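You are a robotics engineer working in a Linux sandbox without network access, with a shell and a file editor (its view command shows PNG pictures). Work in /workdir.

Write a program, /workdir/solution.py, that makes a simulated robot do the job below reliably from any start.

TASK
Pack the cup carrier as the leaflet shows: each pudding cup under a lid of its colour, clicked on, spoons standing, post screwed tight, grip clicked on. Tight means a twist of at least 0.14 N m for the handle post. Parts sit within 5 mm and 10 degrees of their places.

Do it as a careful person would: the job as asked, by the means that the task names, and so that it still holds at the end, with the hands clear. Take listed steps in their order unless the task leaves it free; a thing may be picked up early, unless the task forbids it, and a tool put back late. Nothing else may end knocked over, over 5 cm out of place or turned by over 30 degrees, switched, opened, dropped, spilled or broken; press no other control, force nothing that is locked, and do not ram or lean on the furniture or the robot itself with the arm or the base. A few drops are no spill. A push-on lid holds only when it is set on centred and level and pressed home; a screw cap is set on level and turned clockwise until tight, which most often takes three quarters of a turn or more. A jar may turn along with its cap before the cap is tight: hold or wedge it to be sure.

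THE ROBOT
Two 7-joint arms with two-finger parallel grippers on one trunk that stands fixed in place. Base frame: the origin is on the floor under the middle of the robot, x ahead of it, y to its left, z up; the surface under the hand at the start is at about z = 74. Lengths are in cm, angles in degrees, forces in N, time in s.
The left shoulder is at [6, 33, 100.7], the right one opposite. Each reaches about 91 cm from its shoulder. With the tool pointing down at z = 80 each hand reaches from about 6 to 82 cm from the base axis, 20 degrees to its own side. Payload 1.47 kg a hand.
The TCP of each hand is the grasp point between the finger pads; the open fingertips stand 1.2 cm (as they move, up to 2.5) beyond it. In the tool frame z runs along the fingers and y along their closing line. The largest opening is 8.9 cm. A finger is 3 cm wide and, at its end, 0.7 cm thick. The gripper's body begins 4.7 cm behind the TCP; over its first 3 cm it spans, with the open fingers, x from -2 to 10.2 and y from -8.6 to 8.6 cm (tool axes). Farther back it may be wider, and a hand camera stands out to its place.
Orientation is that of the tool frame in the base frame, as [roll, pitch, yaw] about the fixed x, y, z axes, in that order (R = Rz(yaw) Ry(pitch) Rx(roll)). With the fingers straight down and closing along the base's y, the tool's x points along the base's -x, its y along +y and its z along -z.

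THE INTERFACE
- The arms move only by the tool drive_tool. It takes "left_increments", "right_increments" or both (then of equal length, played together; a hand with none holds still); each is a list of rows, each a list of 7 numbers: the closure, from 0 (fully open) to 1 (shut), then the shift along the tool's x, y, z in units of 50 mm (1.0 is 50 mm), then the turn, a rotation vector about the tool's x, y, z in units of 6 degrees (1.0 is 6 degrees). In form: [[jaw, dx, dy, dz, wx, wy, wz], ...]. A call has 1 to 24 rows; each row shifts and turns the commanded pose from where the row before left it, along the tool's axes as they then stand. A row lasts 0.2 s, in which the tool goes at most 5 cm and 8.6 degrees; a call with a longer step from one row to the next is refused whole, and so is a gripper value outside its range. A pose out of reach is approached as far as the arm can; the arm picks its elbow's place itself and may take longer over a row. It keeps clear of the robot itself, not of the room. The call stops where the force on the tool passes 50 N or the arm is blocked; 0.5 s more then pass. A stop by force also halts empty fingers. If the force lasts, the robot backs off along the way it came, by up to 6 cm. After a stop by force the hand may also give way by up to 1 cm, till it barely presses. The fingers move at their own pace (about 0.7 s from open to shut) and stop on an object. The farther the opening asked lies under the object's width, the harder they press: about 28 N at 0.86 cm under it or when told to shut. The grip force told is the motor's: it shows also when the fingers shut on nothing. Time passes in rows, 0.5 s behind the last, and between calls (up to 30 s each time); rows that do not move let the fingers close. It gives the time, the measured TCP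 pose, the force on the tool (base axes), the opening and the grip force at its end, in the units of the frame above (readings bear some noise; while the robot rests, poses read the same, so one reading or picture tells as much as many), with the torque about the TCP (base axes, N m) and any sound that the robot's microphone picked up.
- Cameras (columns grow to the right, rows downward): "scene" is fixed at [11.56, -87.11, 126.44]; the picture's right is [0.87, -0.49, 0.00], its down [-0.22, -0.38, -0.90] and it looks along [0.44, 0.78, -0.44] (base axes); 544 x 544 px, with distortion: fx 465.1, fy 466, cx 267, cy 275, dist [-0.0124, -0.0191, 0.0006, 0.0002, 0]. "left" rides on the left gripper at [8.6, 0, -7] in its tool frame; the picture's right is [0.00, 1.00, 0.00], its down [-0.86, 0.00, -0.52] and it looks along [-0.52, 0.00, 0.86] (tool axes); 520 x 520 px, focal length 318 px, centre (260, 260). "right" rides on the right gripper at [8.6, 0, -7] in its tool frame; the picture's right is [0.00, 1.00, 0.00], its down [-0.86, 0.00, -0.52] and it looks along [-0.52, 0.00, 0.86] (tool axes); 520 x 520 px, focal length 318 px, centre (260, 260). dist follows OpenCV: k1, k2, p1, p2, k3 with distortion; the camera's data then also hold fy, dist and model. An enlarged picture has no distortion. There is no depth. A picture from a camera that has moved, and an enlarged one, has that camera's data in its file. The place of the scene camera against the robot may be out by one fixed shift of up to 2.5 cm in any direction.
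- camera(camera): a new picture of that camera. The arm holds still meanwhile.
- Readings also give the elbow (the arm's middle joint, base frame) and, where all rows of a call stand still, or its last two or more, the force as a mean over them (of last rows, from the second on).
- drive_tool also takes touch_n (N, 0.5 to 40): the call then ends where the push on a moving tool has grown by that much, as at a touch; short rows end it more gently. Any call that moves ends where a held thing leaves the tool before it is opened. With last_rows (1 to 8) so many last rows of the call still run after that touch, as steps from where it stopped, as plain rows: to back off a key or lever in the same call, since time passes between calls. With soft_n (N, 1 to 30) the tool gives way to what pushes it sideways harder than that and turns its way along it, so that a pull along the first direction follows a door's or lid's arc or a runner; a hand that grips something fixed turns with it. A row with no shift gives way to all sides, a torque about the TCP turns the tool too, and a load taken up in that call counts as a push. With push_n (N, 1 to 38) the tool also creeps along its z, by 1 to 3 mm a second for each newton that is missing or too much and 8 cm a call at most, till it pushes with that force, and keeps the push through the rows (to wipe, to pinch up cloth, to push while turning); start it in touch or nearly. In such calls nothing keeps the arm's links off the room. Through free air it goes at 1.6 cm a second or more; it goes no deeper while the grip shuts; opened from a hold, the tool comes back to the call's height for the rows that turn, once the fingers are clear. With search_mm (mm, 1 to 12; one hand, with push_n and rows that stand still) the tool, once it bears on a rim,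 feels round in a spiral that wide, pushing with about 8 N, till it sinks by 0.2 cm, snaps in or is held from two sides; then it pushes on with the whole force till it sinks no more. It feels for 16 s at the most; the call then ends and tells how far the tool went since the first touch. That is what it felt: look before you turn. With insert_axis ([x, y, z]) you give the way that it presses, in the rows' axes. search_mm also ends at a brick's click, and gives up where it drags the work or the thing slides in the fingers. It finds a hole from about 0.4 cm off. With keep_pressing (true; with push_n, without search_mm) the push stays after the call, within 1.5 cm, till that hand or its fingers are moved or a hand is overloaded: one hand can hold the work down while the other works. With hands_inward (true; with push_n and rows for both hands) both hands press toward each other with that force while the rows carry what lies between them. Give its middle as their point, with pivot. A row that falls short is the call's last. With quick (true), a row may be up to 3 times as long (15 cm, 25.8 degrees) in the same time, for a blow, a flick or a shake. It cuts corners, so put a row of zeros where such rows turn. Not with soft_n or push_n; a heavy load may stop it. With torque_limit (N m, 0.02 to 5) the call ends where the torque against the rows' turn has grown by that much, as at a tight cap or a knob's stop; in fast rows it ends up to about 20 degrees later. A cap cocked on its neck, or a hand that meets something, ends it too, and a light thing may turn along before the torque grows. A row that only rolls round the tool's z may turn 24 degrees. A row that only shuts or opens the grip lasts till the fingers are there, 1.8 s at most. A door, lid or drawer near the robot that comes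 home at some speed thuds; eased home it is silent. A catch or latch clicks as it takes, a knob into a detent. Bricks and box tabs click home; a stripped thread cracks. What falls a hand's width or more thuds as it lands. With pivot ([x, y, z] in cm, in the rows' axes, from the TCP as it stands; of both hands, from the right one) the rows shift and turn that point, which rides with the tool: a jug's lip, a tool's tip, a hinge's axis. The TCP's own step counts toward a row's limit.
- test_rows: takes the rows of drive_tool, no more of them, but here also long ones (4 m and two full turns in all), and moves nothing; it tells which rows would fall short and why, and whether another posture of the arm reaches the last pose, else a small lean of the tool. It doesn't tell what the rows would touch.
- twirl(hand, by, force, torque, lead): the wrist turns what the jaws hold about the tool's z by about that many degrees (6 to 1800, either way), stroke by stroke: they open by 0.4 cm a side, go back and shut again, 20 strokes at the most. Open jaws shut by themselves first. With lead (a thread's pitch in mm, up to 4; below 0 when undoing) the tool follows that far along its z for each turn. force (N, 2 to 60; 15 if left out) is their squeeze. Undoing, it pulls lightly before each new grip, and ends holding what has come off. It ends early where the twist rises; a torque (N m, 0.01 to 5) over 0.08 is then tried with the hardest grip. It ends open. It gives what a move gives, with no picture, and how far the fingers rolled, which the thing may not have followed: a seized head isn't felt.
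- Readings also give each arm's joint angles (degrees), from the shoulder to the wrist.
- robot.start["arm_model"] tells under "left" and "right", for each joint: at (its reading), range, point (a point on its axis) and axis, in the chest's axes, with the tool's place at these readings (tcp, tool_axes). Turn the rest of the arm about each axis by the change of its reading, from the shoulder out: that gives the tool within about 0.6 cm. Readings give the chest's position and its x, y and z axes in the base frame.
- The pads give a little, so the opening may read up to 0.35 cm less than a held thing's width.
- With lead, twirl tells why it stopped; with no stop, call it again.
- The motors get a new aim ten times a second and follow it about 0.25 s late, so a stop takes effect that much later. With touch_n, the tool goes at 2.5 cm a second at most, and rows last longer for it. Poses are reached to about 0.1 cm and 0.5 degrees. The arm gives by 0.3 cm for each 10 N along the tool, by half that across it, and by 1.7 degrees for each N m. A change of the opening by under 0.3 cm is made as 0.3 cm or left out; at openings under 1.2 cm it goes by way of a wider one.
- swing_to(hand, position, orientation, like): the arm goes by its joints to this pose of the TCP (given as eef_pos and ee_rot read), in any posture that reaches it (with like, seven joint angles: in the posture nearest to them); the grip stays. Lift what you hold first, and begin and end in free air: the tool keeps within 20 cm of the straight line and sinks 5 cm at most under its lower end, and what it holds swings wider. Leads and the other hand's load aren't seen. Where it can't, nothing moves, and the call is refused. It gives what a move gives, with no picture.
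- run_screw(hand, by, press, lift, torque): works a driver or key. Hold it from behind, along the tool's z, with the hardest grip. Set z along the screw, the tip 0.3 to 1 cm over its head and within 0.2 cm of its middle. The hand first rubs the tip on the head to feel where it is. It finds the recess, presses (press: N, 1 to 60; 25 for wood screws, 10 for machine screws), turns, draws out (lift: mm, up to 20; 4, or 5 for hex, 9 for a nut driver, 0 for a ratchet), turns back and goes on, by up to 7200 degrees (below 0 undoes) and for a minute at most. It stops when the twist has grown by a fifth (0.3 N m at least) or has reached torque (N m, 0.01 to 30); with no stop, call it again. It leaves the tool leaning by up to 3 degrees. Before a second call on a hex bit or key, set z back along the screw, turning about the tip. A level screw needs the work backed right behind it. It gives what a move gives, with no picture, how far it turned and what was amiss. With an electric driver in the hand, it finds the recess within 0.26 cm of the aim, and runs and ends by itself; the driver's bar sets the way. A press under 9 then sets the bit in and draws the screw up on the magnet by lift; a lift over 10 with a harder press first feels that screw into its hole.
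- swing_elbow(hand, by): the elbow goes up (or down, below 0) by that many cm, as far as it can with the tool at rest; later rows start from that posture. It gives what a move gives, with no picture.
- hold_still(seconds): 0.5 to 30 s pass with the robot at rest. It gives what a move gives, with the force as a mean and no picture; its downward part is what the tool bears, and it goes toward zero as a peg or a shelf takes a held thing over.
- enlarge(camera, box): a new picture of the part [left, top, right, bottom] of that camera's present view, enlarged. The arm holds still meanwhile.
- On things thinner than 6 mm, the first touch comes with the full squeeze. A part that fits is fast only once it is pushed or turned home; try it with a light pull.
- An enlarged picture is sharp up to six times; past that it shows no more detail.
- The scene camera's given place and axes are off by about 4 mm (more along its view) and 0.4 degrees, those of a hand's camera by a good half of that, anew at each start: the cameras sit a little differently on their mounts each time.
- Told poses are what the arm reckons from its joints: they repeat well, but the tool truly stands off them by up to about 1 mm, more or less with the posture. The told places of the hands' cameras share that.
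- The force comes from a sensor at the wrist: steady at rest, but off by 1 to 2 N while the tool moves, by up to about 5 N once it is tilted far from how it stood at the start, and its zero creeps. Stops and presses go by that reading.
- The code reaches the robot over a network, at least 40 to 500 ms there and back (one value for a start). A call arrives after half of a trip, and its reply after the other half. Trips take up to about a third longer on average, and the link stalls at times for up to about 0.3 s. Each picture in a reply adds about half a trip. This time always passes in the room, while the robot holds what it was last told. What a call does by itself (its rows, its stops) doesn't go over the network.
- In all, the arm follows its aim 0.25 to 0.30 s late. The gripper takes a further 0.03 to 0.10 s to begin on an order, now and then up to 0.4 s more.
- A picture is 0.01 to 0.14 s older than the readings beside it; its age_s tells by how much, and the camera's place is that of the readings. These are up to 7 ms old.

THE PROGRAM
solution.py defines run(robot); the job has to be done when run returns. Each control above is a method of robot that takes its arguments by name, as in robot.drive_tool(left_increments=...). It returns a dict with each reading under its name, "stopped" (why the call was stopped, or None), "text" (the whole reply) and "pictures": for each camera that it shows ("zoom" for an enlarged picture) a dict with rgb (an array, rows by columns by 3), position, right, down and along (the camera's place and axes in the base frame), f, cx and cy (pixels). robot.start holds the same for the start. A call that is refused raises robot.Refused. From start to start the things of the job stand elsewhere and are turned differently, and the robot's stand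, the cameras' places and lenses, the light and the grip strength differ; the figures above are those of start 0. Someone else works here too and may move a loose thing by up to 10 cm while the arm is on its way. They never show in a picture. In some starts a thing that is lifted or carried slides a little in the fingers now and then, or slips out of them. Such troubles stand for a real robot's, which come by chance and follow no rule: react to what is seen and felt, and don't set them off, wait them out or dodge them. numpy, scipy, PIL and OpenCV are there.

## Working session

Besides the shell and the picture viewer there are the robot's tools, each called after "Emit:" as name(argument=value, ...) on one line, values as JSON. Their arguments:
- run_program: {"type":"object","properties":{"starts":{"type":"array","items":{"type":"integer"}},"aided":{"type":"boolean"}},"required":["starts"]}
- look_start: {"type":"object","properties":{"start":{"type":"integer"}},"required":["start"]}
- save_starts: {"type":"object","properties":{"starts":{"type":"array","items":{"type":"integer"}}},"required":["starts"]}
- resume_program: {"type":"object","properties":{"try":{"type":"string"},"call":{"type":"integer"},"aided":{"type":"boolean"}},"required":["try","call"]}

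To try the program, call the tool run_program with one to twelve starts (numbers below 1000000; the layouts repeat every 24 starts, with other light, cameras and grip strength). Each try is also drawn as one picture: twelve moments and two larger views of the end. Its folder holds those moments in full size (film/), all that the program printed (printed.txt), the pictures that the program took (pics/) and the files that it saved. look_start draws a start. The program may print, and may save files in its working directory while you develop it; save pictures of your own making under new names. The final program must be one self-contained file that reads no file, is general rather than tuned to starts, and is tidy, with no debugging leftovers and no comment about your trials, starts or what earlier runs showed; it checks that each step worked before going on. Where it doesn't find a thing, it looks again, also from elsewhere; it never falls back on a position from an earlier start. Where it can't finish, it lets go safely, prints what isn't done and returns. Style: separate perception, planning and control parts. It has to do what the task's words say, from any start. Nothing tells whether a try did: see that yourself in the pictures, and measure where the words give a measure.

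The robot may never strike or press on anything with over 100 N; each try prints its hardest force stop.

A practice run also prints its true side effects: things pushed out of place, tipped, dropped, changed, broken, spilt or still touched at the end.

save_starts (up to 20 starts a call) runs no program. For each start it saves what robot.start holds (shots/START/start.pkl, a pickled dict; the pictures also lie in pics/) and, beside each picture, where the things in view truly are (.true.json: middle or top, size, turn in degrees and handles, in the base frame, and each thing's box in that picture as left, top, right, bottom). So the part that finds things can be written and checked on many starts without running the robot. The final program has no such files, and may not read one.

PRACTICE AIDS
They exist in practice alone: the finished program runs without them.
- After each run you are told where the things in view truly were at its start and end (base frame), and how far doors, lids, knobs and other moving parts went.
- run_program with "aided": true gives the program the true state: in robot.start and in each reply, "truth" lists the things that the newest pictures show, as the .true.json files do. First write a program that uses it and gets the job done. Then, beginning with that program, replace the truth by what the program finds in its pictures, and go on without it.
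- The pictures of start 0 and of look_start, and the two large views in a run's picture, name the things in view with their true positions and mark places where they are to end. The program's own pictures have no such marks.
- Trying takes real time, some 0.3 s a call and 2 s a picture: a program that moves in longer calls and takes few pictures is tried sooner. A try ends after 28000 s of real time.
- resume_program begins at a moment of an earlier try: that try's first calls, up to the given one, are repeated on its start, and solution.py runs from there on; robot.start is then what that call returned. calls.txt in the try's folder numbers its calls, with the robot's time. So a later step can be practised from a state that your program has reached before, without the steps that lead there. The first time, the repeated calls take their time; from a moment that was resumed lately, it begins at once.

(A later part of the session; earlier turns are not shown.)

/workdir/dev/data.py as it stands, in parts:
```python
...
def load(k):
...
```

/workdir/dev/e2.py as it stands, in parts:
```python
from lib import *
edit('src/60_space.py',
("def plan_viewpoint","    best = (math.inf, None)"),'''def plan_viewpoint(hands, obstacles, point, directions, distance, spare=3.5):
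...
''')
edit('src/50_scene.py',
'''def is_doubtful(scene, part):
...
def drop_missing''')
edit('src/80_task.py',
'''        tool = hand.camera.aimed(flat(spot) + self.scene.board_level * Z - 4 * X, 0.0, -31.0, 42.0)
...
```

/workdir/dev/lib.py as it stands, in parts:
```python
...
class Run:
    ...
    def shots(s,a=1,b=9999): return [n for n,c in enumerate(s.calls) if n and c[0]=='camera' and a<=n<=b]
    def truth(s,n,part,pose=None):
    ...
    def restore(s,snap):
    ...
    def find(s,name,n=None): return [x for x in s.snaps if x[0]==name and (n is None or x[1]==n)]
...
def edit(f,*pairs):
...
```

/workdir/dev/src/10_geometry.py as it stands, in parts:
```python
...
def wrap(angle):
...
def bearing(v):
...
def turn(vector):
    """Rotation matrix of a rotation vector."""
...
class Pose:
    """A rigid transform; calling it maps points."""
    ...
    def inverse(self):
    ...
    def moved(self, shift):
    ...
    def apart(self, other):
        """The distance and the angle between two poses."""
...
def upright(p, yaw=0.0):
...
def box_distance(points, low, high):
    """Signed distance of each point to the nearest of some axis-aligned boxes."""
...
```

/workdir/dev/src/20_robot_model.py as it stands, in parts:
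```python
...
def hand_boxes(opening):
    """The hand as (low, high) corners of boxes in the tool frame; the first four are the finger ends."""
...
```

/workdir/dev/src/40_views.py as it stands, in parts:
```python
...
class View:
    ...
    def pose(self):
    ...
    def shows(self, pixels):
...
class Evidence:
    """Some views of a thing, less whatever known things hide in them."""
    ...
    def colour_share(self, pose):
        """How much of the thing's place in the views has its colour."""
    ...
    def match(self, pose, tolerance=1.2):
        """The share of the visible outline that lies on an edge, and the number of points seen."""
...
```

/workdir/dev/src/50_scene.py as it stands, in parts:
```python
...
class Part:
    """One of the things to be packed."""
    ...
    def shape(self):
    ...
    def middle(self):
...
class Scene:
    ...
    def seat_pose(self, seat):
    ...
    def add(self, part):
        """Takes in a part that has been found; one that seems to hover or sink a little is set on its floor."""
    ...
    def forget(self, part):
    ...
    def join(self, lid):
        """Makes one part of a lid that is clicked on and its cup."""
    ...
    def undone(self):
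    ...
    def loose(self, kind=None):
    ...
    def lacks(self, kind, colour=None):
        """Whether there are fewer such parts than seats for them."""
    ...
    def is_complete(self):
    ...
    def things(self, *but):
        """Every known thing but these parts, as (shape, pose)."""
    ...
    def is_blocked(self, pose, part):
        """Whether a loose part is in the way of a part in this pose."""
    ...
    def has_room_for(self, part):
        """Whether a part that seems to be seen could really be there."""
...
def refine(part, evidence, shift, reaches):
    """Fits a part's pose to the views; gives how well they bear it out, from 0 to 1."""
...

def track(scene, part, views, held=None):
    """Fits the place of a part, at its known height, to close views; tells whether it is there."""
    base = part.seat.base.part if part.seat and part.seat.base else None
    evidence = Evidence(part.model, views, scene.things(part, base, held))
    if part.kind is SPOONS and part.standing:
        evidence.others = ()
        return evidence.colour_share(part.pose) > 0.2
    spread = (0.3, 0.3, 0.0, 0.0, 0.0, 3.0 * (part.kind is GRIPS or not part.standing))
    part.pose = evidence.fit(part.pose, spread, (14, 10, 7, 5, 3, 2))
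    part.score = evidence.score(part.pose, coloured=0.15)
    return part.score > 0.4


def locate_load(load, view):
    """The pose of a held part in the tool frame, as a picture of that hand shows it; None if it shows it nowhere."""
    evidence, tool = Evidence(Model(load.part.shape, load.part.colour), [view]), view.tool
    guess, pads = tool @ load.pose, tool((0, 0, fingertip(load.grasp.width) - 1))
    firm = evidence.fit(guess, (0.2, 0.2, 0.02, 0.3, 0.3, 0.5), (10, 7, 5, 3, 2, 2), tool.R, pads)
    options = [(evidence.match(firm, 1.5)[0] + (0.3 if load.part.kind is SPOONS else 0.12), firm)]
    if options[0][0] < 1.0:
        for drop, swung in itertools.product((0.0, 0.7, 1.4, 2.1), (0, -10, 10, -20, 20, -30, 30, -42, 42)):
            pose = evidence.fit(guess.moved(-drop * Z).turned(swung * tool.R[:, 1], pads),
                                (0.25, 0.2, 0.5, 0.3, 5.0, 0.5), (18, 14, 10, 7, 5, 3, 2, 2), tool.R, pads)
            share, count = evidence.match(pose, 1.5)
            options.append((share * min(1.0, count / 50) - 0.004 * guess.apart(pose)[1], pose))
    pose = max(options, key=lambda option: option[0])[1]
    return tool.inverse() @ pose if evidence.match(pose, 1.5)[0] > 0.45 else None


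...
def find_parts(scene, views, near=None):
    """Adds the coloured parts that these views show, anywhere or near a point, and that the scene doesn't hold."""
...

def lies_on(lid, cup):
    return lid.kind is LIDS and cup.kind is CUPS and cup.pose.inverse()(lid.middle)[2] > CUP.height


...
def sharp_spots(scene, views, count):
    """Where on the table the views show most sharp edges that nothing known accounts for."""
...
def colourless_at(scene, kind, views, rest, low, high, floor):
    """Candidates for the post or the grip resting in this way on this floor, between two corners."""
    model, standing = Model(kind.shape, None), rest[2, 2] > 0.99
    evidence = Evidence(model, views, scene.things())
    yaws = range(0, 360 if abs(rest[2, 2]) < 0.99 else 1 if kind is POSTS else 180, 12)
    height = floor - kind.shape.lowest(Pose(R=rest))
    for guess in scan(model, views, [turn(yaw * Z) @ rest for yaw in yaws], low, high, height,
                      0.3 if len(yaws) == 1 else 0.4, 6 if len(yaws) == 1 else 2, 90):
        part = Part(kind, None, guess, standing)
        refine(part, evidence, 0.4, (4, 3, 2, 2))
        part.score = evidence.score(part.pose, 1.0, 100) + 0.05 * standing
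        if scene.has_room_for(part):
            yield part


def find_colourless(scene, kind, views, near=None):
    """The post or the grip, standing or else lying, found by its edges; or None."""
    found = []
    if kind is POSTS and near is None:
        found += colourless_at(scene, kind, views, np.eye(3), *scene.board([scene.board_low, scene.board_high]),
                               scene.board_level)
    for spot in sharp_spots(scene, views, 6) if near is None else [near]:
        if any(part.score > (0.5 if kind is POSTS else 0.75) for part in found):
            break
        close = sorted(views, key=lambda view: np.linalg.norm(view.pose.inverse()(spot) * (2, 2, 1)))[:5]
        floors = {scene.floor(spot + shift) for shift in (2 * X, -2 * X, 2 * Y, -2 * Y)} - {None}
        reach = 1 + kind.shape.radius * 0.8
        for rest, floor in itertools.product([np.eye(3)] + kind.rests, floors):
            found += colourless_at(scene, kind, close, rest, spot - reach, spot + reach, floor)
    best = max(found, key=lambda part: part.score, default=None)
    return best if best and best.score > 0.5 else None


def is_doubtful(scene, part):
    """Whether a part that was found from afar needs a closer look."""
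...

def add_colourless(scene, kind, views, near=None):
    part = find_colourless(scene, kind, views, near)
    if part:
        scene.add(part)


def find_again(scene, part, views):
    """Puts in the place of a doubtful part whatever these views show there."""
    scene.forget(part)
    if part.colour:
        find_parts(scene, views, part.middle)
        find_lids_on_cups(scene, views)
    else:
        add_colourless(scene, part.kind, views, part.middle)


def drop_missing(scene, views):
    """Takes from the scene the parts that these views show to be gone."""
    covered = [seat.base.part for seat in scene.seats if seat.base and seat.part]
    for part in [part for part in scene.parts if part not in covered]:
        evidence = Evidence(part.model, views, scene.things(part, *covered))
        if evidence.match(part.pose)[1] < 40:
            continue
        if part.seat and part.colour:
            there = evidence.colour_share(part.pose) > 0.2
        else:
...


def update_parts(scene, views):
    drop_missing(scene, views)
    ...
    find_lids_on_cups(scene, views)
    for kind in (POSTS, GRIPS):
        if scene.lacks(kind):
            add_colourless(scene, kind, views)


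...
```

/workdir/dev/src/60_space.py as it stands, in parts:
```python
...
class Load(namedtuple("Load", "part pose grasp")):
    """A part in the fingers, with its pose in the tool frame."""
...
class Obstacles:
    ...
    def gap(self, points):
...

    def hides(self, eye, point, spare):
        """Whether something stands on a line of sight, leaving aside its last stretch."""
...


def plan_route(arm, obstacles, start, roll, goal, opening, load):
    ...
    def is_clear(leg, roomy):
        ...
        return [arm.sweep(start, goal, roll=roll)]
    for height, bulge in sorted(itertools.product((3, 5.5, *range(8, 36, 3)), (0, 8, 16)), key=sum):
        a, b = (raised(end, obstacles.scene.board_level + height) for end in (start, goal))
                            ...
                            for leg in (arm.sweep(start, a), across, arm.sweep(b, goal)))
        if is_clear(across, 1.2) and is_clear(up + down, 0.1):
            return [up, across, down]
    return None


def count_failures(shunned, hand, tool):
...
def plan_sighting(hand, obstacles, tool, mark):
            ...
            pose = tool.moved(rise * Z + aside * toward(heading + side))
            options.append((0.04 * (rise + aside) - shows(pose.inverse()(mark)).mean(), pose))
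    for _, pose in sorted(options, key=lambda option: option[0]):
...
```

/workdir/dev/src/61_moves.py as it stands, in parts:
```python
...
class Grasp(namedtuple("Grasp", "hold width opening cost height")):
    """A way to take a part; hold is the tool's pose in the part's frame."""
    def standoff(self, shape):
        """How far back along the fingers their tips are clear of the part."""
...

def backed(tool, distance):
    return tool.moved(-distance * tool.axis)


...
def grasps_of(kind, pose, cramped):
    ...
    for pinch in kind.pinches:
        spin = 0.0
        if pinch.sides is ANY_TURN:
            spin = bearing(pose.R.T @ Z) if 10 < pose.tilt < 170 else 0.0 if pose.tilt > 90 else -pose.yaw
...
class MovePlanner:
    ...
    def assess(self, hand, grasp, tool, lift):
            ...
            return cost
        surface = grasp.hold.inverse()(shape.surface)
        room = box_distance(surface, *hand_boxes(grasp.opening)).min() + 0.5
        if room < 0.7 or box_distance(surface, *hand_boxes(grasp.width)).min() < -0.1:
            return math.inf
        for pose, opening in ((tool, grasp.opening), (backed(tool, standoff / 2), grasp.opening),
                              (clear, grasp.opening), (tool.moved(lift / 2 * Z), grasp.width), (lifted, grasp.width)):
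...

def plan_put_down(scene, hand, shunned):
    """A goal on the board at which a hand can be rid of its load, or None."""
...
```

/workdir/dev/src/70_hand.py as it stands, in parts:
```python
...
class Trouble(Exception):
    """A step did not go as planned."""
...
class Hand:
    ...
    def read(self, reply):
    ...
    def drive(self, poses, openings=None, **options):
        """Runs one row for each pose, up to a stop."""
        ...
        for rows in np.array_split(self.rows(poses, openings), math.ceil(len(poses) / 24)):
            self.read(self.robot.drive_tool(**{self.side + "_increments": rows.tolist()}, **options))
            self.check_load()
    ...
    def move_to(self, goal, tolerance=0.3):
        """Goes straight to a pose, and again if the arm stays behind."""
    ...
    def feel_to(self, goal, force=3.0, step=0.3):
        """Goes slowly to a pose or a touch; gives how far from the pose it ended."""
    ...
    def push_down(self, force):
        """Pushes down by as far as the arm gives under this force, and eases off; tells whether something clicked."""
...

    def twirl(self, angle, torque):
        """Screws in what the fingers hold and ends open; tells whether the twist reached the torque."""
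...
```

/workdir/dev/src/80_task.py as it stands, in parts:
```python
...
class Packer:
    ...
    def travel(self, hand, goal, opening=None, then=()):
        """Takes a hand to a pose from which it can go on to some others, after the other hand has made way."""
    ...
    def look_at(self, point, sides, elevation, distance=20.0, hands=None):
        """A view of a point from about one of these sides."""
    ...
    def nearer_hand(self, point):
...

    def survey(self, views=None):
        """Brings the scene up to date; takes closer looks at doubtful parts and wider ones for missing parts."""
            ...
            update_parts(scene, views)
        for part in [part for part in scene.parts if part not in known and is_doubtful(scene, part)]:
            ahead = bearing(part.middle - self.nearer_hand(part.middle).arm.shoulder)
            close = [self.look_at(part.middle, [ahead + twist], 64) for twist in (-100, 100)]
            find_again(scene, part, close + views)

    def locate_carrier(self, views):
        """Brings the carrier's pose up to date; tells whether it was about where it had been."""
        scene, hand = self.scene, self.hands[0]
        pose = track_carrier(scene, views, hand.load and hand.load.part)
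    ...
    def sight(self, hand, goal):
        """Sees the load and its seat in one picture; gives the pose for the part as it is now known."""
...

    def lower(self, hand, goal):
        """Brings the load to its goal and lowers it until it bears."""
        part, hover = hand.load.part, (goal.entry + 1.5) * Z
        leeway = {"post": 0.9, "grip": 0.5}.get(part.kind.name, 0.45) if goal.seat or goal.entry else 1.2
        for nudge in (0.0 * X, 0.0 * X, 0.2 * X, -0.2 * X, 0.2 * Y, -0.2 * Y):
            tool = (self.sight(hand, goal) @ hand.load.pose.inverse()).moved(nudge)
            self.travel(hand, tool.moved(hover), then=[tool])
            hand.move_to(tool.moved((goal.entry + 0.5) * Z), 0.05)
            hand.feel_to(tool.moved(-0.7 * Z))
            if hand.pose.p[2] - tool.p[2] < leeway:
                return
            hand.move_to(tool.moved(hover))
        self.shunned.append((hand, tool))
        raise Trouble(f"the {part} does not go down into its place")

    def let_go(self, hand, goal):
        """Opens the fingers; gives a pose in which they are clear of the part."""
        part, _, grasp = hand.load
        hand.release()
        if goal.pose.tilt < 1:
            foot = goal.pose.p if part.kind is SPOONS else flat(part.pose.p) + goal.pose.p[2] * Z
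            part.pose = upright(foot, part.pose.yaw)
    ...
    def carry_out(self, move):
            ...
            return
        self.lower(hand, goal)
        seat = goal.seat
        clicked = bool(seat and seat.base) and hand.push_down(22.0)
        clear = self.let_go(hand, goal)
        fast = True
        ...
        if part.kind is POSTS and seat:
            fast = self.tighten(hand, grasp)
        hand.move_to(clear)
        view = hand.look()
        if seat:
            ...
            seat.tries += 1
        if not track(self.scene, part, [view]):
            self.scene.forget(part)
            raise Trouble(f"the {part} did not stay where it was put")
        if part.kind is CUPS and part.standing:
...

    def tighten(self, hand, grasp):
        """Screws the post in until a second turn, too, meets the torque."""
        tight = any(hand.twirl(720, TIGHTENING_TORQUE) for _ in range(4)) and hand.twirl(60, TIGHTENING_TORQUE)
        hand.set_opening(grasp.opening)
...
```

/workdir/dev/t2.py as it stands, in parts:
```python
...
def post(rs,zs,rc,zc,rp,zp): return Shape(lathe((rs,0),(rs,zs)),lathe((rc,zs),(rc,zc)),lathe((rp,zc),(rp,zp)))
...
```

View /tmp/a.png

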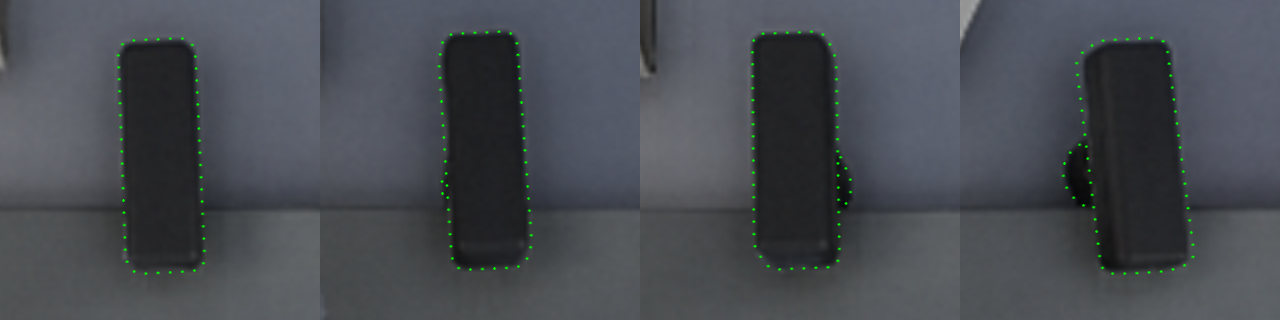

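```bash
cd /workdir; grep -v "carrier" runs/019_start8/log.txt | awk '($1>=520 && $1<=600)' | grep -v "SURVEY\|untwist" | sed 's/  */ /g; s/lateral/lat/' | cut -c1-170 | head -14; cd dev; python3 - <<'P'
from lib import *
o=[]
for k in (8,7,34,35,41):
    R=Run('019_start%d'%k)
    for s in R.find('track'):
        sc,part,views,*_=R.restore(s)
        if part.kind is SPOONS and part.standing and part.seat:
            t=R.truth(s[1],part)
            if not t: continue
            ev=Evidence(part.model,views); ys=np.arange(-80,91,10); S=[]
            for y in ys:
                p=ev.fit(part.pose@upright((0,0,0),y),(0.15,0.15,0,1.5,1.5,0),(6,4,3,2),pivot=part.pose.p); S.append(ev.match(p,1.0)[0])
            S=np.array(S); o.append('%d/%d:%.2f/%.2f'%(wrap(t['yaw']+90-part.pose.yaw),ys[S.argmax()],S.max(),S[8]))
print(' '.join(o))
P
```

```text
 533 forget spoon[75.3 28.7 83.4] t5 y3 s0.74 LYING
 533 PLAN spoon[75. 11.9 81.1] t0 y-0 s1.00 left w0.8/3.2 c0.0 h-90 l-18 -> stop [75. 8. 76.] t0 h-60 l-18 8s clock 801
 537 track spoon[75. 11.9 81.1] t0 y-0 s1.00 moved [0. 0. 0.] [err [0. 0.08 0.04] tilt 0 yawerr 0]
 539 feel short 0.03 lat [-0. -0.01] F [-0.6 -0.4 1.3]
 544 load shift [-0.02 -0. 0. ] rot [ 0. -0.1 0.1] s0.96 n50 [err [-0.04 0.02 0.04] tilt 1 yawerr 0]
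 549 feel short 0.71 lat [ 0.05 -0.04] F [-0.6 -0.5 1.1]
 555 track spoon[75. 7.6 81.1] t0 y30 s1.00 moved [0. 0. 0.] [err [0.01 0.08 0.04] tilt 0 yawerr 0]
 555 PLAN spoon[75. 7.6 81.1] t0 y30 s1.00 right w2.2/3.9 c0.3 h30 l-24 -> spoon at (0.0, -12.2) h0 l-24 1s clock 840
 560 track spoon[75. 7.6 81.1] t0 y30 s1.00 moved [0. 0. 0.] [err [0.01 0.08 0.04] tilt 0 yawerr 0]
 562 feel short -0.09 lat [0.01 0.05] F [-1.1 0.2 0.2]
 567 load shift [-0.74 0.04 0.71] rot [-0.3 0.5 -0.4] s0.94 n63 [err [-0.35 0.04 -0.96] tilt 1 yawerr 0]
 571 feel short -0.06 lat [-0.01 0. ] F [-1.1 0.4 0.4]
 574 track spoon[ 66. -20.1 81.9] t0 y-1 s1.00 moved [0. 0. 0.] [err [ 0.03 0.07 -0.03] tilt 0 yawerr -25]
 574 finish True off [ 0.03 0.05 -0. ]
0/0:1.00/1.00 25/30:0.66/0.35 0/0:0.87/0.87 0/0:1.00/1.00 0/0:0.95/0.95 0/0:0.92/0.92 0/0:0.85/0.85 0/0:0.98/0.98 0/0:0.94/0.94 0/0:1.00/1.00 0/0:0.98/0.98 0/0:0.97/0.97 0/0:0.76/0.76 0/0:0.96/0.96 0/0:0.96/0.96 0/0:0.94/0.94 0/0:0.98/0.98 0/0:1.00/1.00 10/10:0.92/0.54 0/0:1.00/1.00 0/-20:0.30/0.12 0/0:1.00/1.00 0/0:0.91/0.91 0/0:0.93/0.93 0/0:0.98/0.98 0/0:1.00/1.00 0/0:0.89/0.89 0/0:0.82/0.82 0/0:0.78/0.78 0/0:1.00/1.00
```

```bash
cd /workdir/dev; python3 - <<'P'
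from lib import *
for k in (4,6,7,8,34,35,36,39,40,41,43):
    R=Run('019_start%d'%k); H={}
    for n in R.shots(150):
        for t in R.calls[n][2].get('truth') or []:
            if t['name'].endswith('cup') and abs(t['centre'][2]-78.9)<.06 and t['tilt']<2:
                key=(round((t['centre'][0]+.5)/2.5),round((t['centre'][1])/4+.1)); h=H.setdefault(key,[])
                if not h or abs(h[-1][1]-t['yaw']-90)>=3: h.append((n,int(t['yaw']+90)))
    print(k,[h for h in H.values() if len(h)>1])
P
cd ..; grep -v "carrier" runs/019_start4/log.txt | awk '($1>=415 && $1<=437)||($1>=575 && $1<=612)' | grep -v "SURVEY\|untwist\|track" | sed 's/  */ /g; s/lateral/lat/' | cut -c1-150
```

```text
4 [[(211, -2), (745, 4)], [(235, -2), (596, 1)], [(259, -1), (542, -14)], [(354, -1), (745, -4), (757, -8)]]
6 [[(258, 71), (279, 3)]]
7 []
8 [[(211, 9), (231, -2)]]
34 [[(225, -1), (535, -4)], [(405, 4), (426, -3)]]
35 [[(192, -4), (274, 0)], [(213, 2), (232, -4)]]
36 []
39 []
40 [[(307, -3), (328, 2)]]
41 []
43 []
 418 finish True off [-0.05 0.02 -0.01]
 418 PLAN yellow lid[ 73.7 -39.8 76.4] t0 y0 s0.92 right w5.5/7.2 c0.3 h-60 l0 -> yellow lid at (-4.5, 8.0) h-45 l0 1s clock 658
 423 feel short -0.02 lat [ 0.02 -0.02] F [-0.2 -0.1 0.3]
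 428 load shift [-0.14 0.06 0.05] rot [-0. 1.6 -0. ] s1.00 n87 [err [-0.06 0.06 0.01] tilt 0 yawerr 125]
 432 feel short 1.04 lat [ 0.01 -0.01] F [-0.1 -0.3 -0.1]
 433 ! heard: snap
 437 finish True off [ 0.03 -0.01 -0.02]
 437 PLAN pink lid[ 46.7 -23. 76.4] t0 y0 s0.93 right w5.5/7.2 c0.0 h-15 l0 -> pink lid at (-4.5, 0.0) h0 l0 0s clock 684
 579 forget pink cup[ 56.6 -13. 78.8] t0 y-2 s0.00
 579 PLAN pink cup[52.3 8.3 78.6] t0 y0 s0.99 left w5.5/7.2 c0.0 h-60 l0 -> pink cup at (-4.5, 0.0) h-60 l0 0s clock 852
 584 feel short -0.10 lat [-0.01 0.08] F [-0.1 0.1 0. ]
 589 load shift [-0.04 0.11 -0.01] rot [-0.1 0. 0. ] s1.00 n104 [err [-0.06 -0.09 0.47] tilt 1 yawerr 0]
 593 feel short 0.76 lat [ 0.01 -0.02] F [-0.2 0. -0.1]
 596 finish True off [ 0.04 0.04 -0.03]
 596 PLAN spoon[69.9 2.4 81.1] t0 y0 s1.00 right w0.8/3.2 c0.0 h90 l-12 -> spoon at (7.29, -4.0) h90 l-12 0s clock 877
 603 feel short -0.04 lat [-0.01 0.04] F [-0.2 0. 0. ]
 608 load shift [ 0.03 -0.08 0. ] rot [-0.5 -0.1 -0.2] s1.00 n56 [err [-0.06 -0.12 -0.02] tilt 1 yawerr 0]
```

```bash
cd /workdir/dev; python3 - <<'P'
from lib import *
edit('src/50_scene.py',
'''        evidence.others = ()
        return evidence.colour_share(part.pose) > 0.2
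''','''        evidence.others = ()
        find_spoon_turn(part, evidence)
        return evidence.colour_share(part.pose) > 0.2
''',
'def track(scene','''def find_spoon_turn(spoon, evidence):
    """Turns a standing spoon about its stem if the views clearly show it so."""
    def score(yaw):
        pose = evidence.fit(spoon.pose @ upright((0, 0, 0), yaw), (0.15, 0.15, 0, 1.5, 1.5, 0), (6, 4, 3, 2),
                            pivot=spoon.pose.p)
        return evidence.match(pose, 1.0)[0]

    unturned = score(0)
    if unturned < 0.7:
        best, yaw = max((score(yaw), yaw) for yaw in range(-85, 91, 5))
        if best > max(0.6, unturned + 0.25):
            spoon.pose = spoon.pose @ upright((0, 0, 0), yaw)


def track(scene''',
'(0.3 if load.part.kind is SPOONS else 0.12), firm)]','(0.45 if load.part.kind is SPOONS else 0.12), firm)]',
'    return tool.inverse() @ pose if evidence.match(pose, 1.5)[0] > 0.45 else None','''    seen = evidence.match(pose, 1.5)[0] > (0.62 if load.part.kind is POSTS else 0.45)
    return tool.inverse() @ pose if seen else None''',
'def lies_on(','''def find_spoons_in_holders(scene, views):
    """Adds the missing spoons that stand in the rack or in the carrier, whichever way they face."""
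    for holder in scene.rack + [scene.seat_pose(seat) for seat in scene.undone() if seat.kind is SPOONS]:
        spoon = Part(SPOONS, "teal", holder, True)
        if scene.lacks(SPOONS) and not scene.is_blocked(holder, spoon):
            if Evidence(spoon.model, views, scene.things()).colour_share(holder) > 0.35:
                scene.add(spoon)


def lies_on(''',
'''    drop_missing(scene, views)
    find_parts''','''    drop_missing(scene, views)
    find_spoons_in_holders(scene, views)
    find_parts''',
('        part = Part(kind, None, guess, standing)','def find_colourless'),'''        for stands in {standing, standing and kind is POSTS}:
            part = Part(kind, None, guess, stands)
            for shift in (0.4, 0.3):
                refine(part, evidence, shift, (4, 3, 2, 2))
            part.score = evidence.score(part.pose, 1.0, 100) + 0.05 * stands
            if scene.has_room_for(part):
                yield part


''')
edit('src/60_space.py',
'''    def hides(self''','''    def clears(self, tool, load):
        """Whether a load would stay off everything even if it had slid down in the fingers."""
        return load is None or all(self.gap(tool(load.points) - drop * Z) > 0.4 for drop in (1.1, 2.2))

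    def hides(self''',
'''        if is_clear(across, 1.2) and is_clear(up + down, 0.1):
            return [up, across, down]
    return None''','''        if is_clear(across, 1.2) and is_clear(up + down, 0.1):
            if all(obstacles.clears(tool, load) for tool in across):
                return [up, across, down]
            close_shave = close_shave or [up, across, down]
    return close_shave''',
'    for height, bulge in sorted(','    close_shave = None\n    for height, bulge in sorted(',
'''            options.append((0.04 * (rise + aside) - shows(pose.inverse()(mark)).mean(), pose))''',
'''            cost = 0.04 * (rise + aside) + 0.3 * (not obstacles.clears(pose, load))
            options.append((cost - shows(pose.inverse()(mark)).mean(), pose))''')
edit('src/61_moves.py',
'''        spin = 0.0
''','''        if pinch.bites is TIP_BITES and pose.tilt < 20:
            continue
        spin = 0.0
''',
('        surface = grasp.hold.inverse()(shape.surface)\n        room','        for pose, opening in ((tool'),'''        room = obstacles.FAR if hand.load else grasp.play(shape)
        if room < 0.7:
            return math.inf
''',
'''

def backed(''','''
    def play(self, shape):
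        """How much room the open hand leaves the part; none if the closed hand would run into it."""
        local = self.hold.inverse()(shape.surface)
        if box_distance(local, *hand_boxes(self.width)).min() < -0.1:
            return 0.0
        return box_distance(local, *hand_boxes(self.opening)).min() + 0.5


def backed(''')
edit('src/70_hand.py','    def twirl(','''    def work_in(self, force):
        """Feels round for the hole under the load and pushes it in; tells whether something clicked."""
        self.drive([self.pose] * 2, push_n=force, search_mm=4, insert_axis=(self.pose.R.T @ -Z).tolist())
        return "snap" in self.text

    def twirl(''')
edit('src/80_task.py',('    def lower(self','    def let_go('),'''    def lower(self, hand, goal):
        """Brings the load to its goal, lowers it until it bears and presses it on; tells whether it clicked."""
        part, hover = hand.load.part, (goal.entry + 1.5) * Z
        for attempt, nudge in enumerate((0.0 * X, 0.0 * X, 0.2 * X, -0.2 * X, 0.2 * Y, -0.2 * Y)):
            tool = (self.sight(hand, goal) @ hand.load.pose.inverse()).moved(nudge)
            self.travel(hand, tool.moved(hover), then=[tool])
            hand.move_to(tool.moved((goal.entry + 0.5) * Z), 0.05)
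            hand.feel_to(tool.moved(-(1.6 if goal.entry else 0.7) * Z))
            clicked = bool(goal.seat) and part.kind is GRIPS and hand.work_in(24.0)
            height = hand.pose.p[2] - tool.p[2]
            leeway = {"post": 0.9, "lid": 0.8 if attempt else 0.45}.get(part.kind.name, 0.45) if goal.entry else 1.2
            if clicked or height < leeway:
                return clicked or bool(goal.seat) and part.kind is LIDS and hand.push_down(22.0)
            slid = height - (goal.entry - 0.3)
            if part.kind is SPOONS and 0.2 < abs(slid) < 1.5:
                hand.load = hand.load._replace(pose=hand.load.pose @ upright(-slid * Z))
            hand.move_to(tool.moved(hover))
        self.shunned.append((hand, tool))
        raise Trouble(f"the {part} does not go down into its place")

''',
'''        self.lower(hand, goal)
        seat = goal.seat
        clicked = bool(seat and seat.base) and hand.push_down(22.0)
''','''        seat, clicked = goal.seat, self.lower(hand, goal)
''',
'fast = self.tighten(hand, grasp)','fast = self.tighten(hand, part, grasp)',
'''        hand.move_to(clear)
        view''','''        hand.move_to(backed(hand.pose, grasp.standoff(part.shape)) if part.kind is POSTS else clear)
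        view''',
'        if not track(self.scene, part, [view]):\n            self.scene.forget(part)\n            raise Trouble(f"the {part} did not stay','        if not (clicked or track(self.scene, part, [view])):\n            self.scene.forget(part)\n            raise Trouble(f"the {part} did not stay',
'''    def tighten(self, hand, grasp):
        """Screws the post in until a second turn, too, meets the torque."""
''','''    def tighten(self, hand, post, grasp):
        """Screws the post in until a second turn, too, meets the torque."""
        tool = (post.pose @ grasp.hold).moved(0.5 * Z)
        if np.greater(hand.pose.apart(tool), (0.5, 2.0)).any():
            hand.move_to(tool, 0.1)
''',
'''        for part in [part for part in scene.parts if part not in known and is_doubtful(scene, part)]:
            ahead = bearing(part.middle - self.nearer_hand(part.middle).arm.shoulder)
            close = [self.look_at(part.middle, [ahead + twist], 64) for twist in (-100, 100)]
            find_again(scene, part, close + views)
''','''        for part in [part for part in scene.parts if part not in known and is_doubtful(scene, part)]:
            find_again(scene, part, self.close_views(part.middle) + views)
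        for spot in [] if scene.is_complete() else sharp_spots(scene, views, 3):
            if not scene.is_complete():
                close = self.close_views(spot) + views
                find_parts(scene, close, spot)
                add_colourless(scene, [kind for kind in (POSTS, GRIPS) if scene.lacks(kind)], close, spot)
''',
'    def survey(self','''    def close_views(self, point):
        ahead = bearing(point - self.nearer_hand(point).arm.shoulder)
        return [self.look_at(point, [ahead + twist], 64) for twist in (-100, 100)]

    def survey(self''')
edit('src/50_scene.py',('def add_colourless','def find_again'),'''def add_colourless(scene, views, near=None):
    """Adds the post and the grip if they are missing and these views show them, anywhere or near a point."""
    for kind in filter(scene.lacks, (POSTS, GRIPS)):
        part = find_colourless(scene, kind, views, near)
        if part:
            scene.add(part)


''','add_colourless(scene, part.kind, views, part.middle)','add_colourless(scene, views, part.middle)',
'''    for kind in (POSTS, GRIPS):
        if scene.lacks(kind):
            add_colourless(scene, kind, views)
''','    add_colourless(scene, views)\n')
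edit('src/80_task.py','add_colourless(scene, [kind for kind in (POSTS, GRIPS) if scene.lacks(kind)], close, spot)','add_colourless(scene, close, spot)')
P
python3 chk.py | grep -v "unused local"; python3 - <<'P'
from lib import *
o=[];n=0
for k in (8,4,7,34,35,41,43):
    R=Run('019_start%d'%k)
    for s in R.find('track'):
        if s[2]['parts'][s[3][1][1]][0]!='spoon': continue
        sc,part,views,*_=R.restore(s)
        if part.standing:
            y=part.pose.yaw; t=R.truth(s[1],part); track(sc,part,views); n+=1
            if abs(wrap(part.pose.yaw-y))>1 or t and abs(wrap(t['yaw']+90-y))>4: o.append((k,s[1],round(y),round(part.pose.yaw),t and t['yaw']+90))
print(n,o)
R=Run('019_start8'); s=R.find('update_parts')[1]; sc,views=R.restore(s); update_parts(sc,views); print(s[1],[(p.middle.round(1),p.standing) for p in sc.loose(SPOONS)])
R=Run('019_start40'); s=R.find('update_parts')[0]; sc,views=R.restore(s); t=time.time(); update_parts(sc,views); print([(p.middle.round(1),p.standing,round(p.pose.tilt),p.score) for p in sc.loose(GRIPS)],time.time()-t)
for k in (6,8,36):
    R=Run('019_start%d'%k); s=R.find('plan_put_down')[-1]; sc,hand,_=R.restore(s); l=[x for x in R.snaps if x[0]=='locate_load'][-1]
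    ld=l[3][0]; P=lambda x:Pose(x[:3],turn(x[3:])); part=sc.parts[ld[1][1]]; hand.load=Load(part,P(ld[2]),Grasp(P(ld[3][0]),*ld[3][1:]))
    hand.read(next(c[2] for c in R.calls[s[1]:0:-1] if c[0]=='drive_tool')); t=time.time(); g=plan_put_down(sc,hand,[]); print(k,g and (g.pose.p,g.pose.tilt,g.cost),time.time()-t)
P
```

```text
undefined []
unused ['run']
long [] lines 2426
91 [(8, 574, -1, 24, 25.0), (35, 675, 0, 10, 10.0), (35, 680, 0, 0, 10.0), (35, 752, 0, 10, 0.0)]
523 [(array([75. , 11.9, 81.1]), True), (array([75. , 16.2, 81.1]), True), (array([75. , 20.5, 81.1]), True), (array([75. , 24.8, 81.1]), True), (array([75. , 29.1, 81.1]), True)]
[(array([ 78. , -39.2,  75.7]), False, 7, np.float64(0.8578290923662593))] 9.762010335922241
6 (array([57.22, 23.87, 75.63]), 0.0, np.float64(0.29841764912766894)) 0.12475299835205078
8 (array([62.05, 16.65, 75.59]), 0.0, np.float64(12.20807844787593)) 0.028790950775146484
36 (array([ 56.8 , -18.59,  75.57]), 0.0, np.float64(0.24461939628529744)) 0.03925728797912598
```

```bash
cd /workdir; cat dev/build.sh; wc -l dev/src/*; ls runs | tail -30
```

```text
#!/bin/bash
# build.sh [final]
cd /workdir; python3 - "$1" <<'P'
import glob,sys
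s='\n\n\n'.join(open(f).read().strip('\n') for f in sorted(glob.glob('dev/src/*.py')))+'\n'
if sys.argv[1]!='final': s+=open('dev/debug.py').read()
open('solution.py','w').write(s); compile(s,'solution.py','exec')
P
    14 dev/src/00_head.py
   121 dev/src/10_geometry.py
   116 dev/src/20_robot_model.py
    53 dev/src/30_shapes.py
    55 dev/src/31_things.py
   285 dev/src/40_views.py
    95 dev/src/41_models.py
   569 dev/src/50_scene.py
   139 dev/src/60_space.py
   340 dev/src/61_moves.py
   157 dev/src/70_hand.py
   464 dev/src/80_task.py
  2408 total
015_start1
015_start10
015_start11
015_start2
015_start3
015_start4
015_start5
015_start6
015_start7
015_start8
015_start9
016_start10
017_start10
018_start13
018_start14
019_start3
019_start34
019_start35
019_start36
019_start39
019_start4
019_start40
019_start41
019_start43
019_start6
019_start7
019_start8
020_start36
021_start6
022_start36
```

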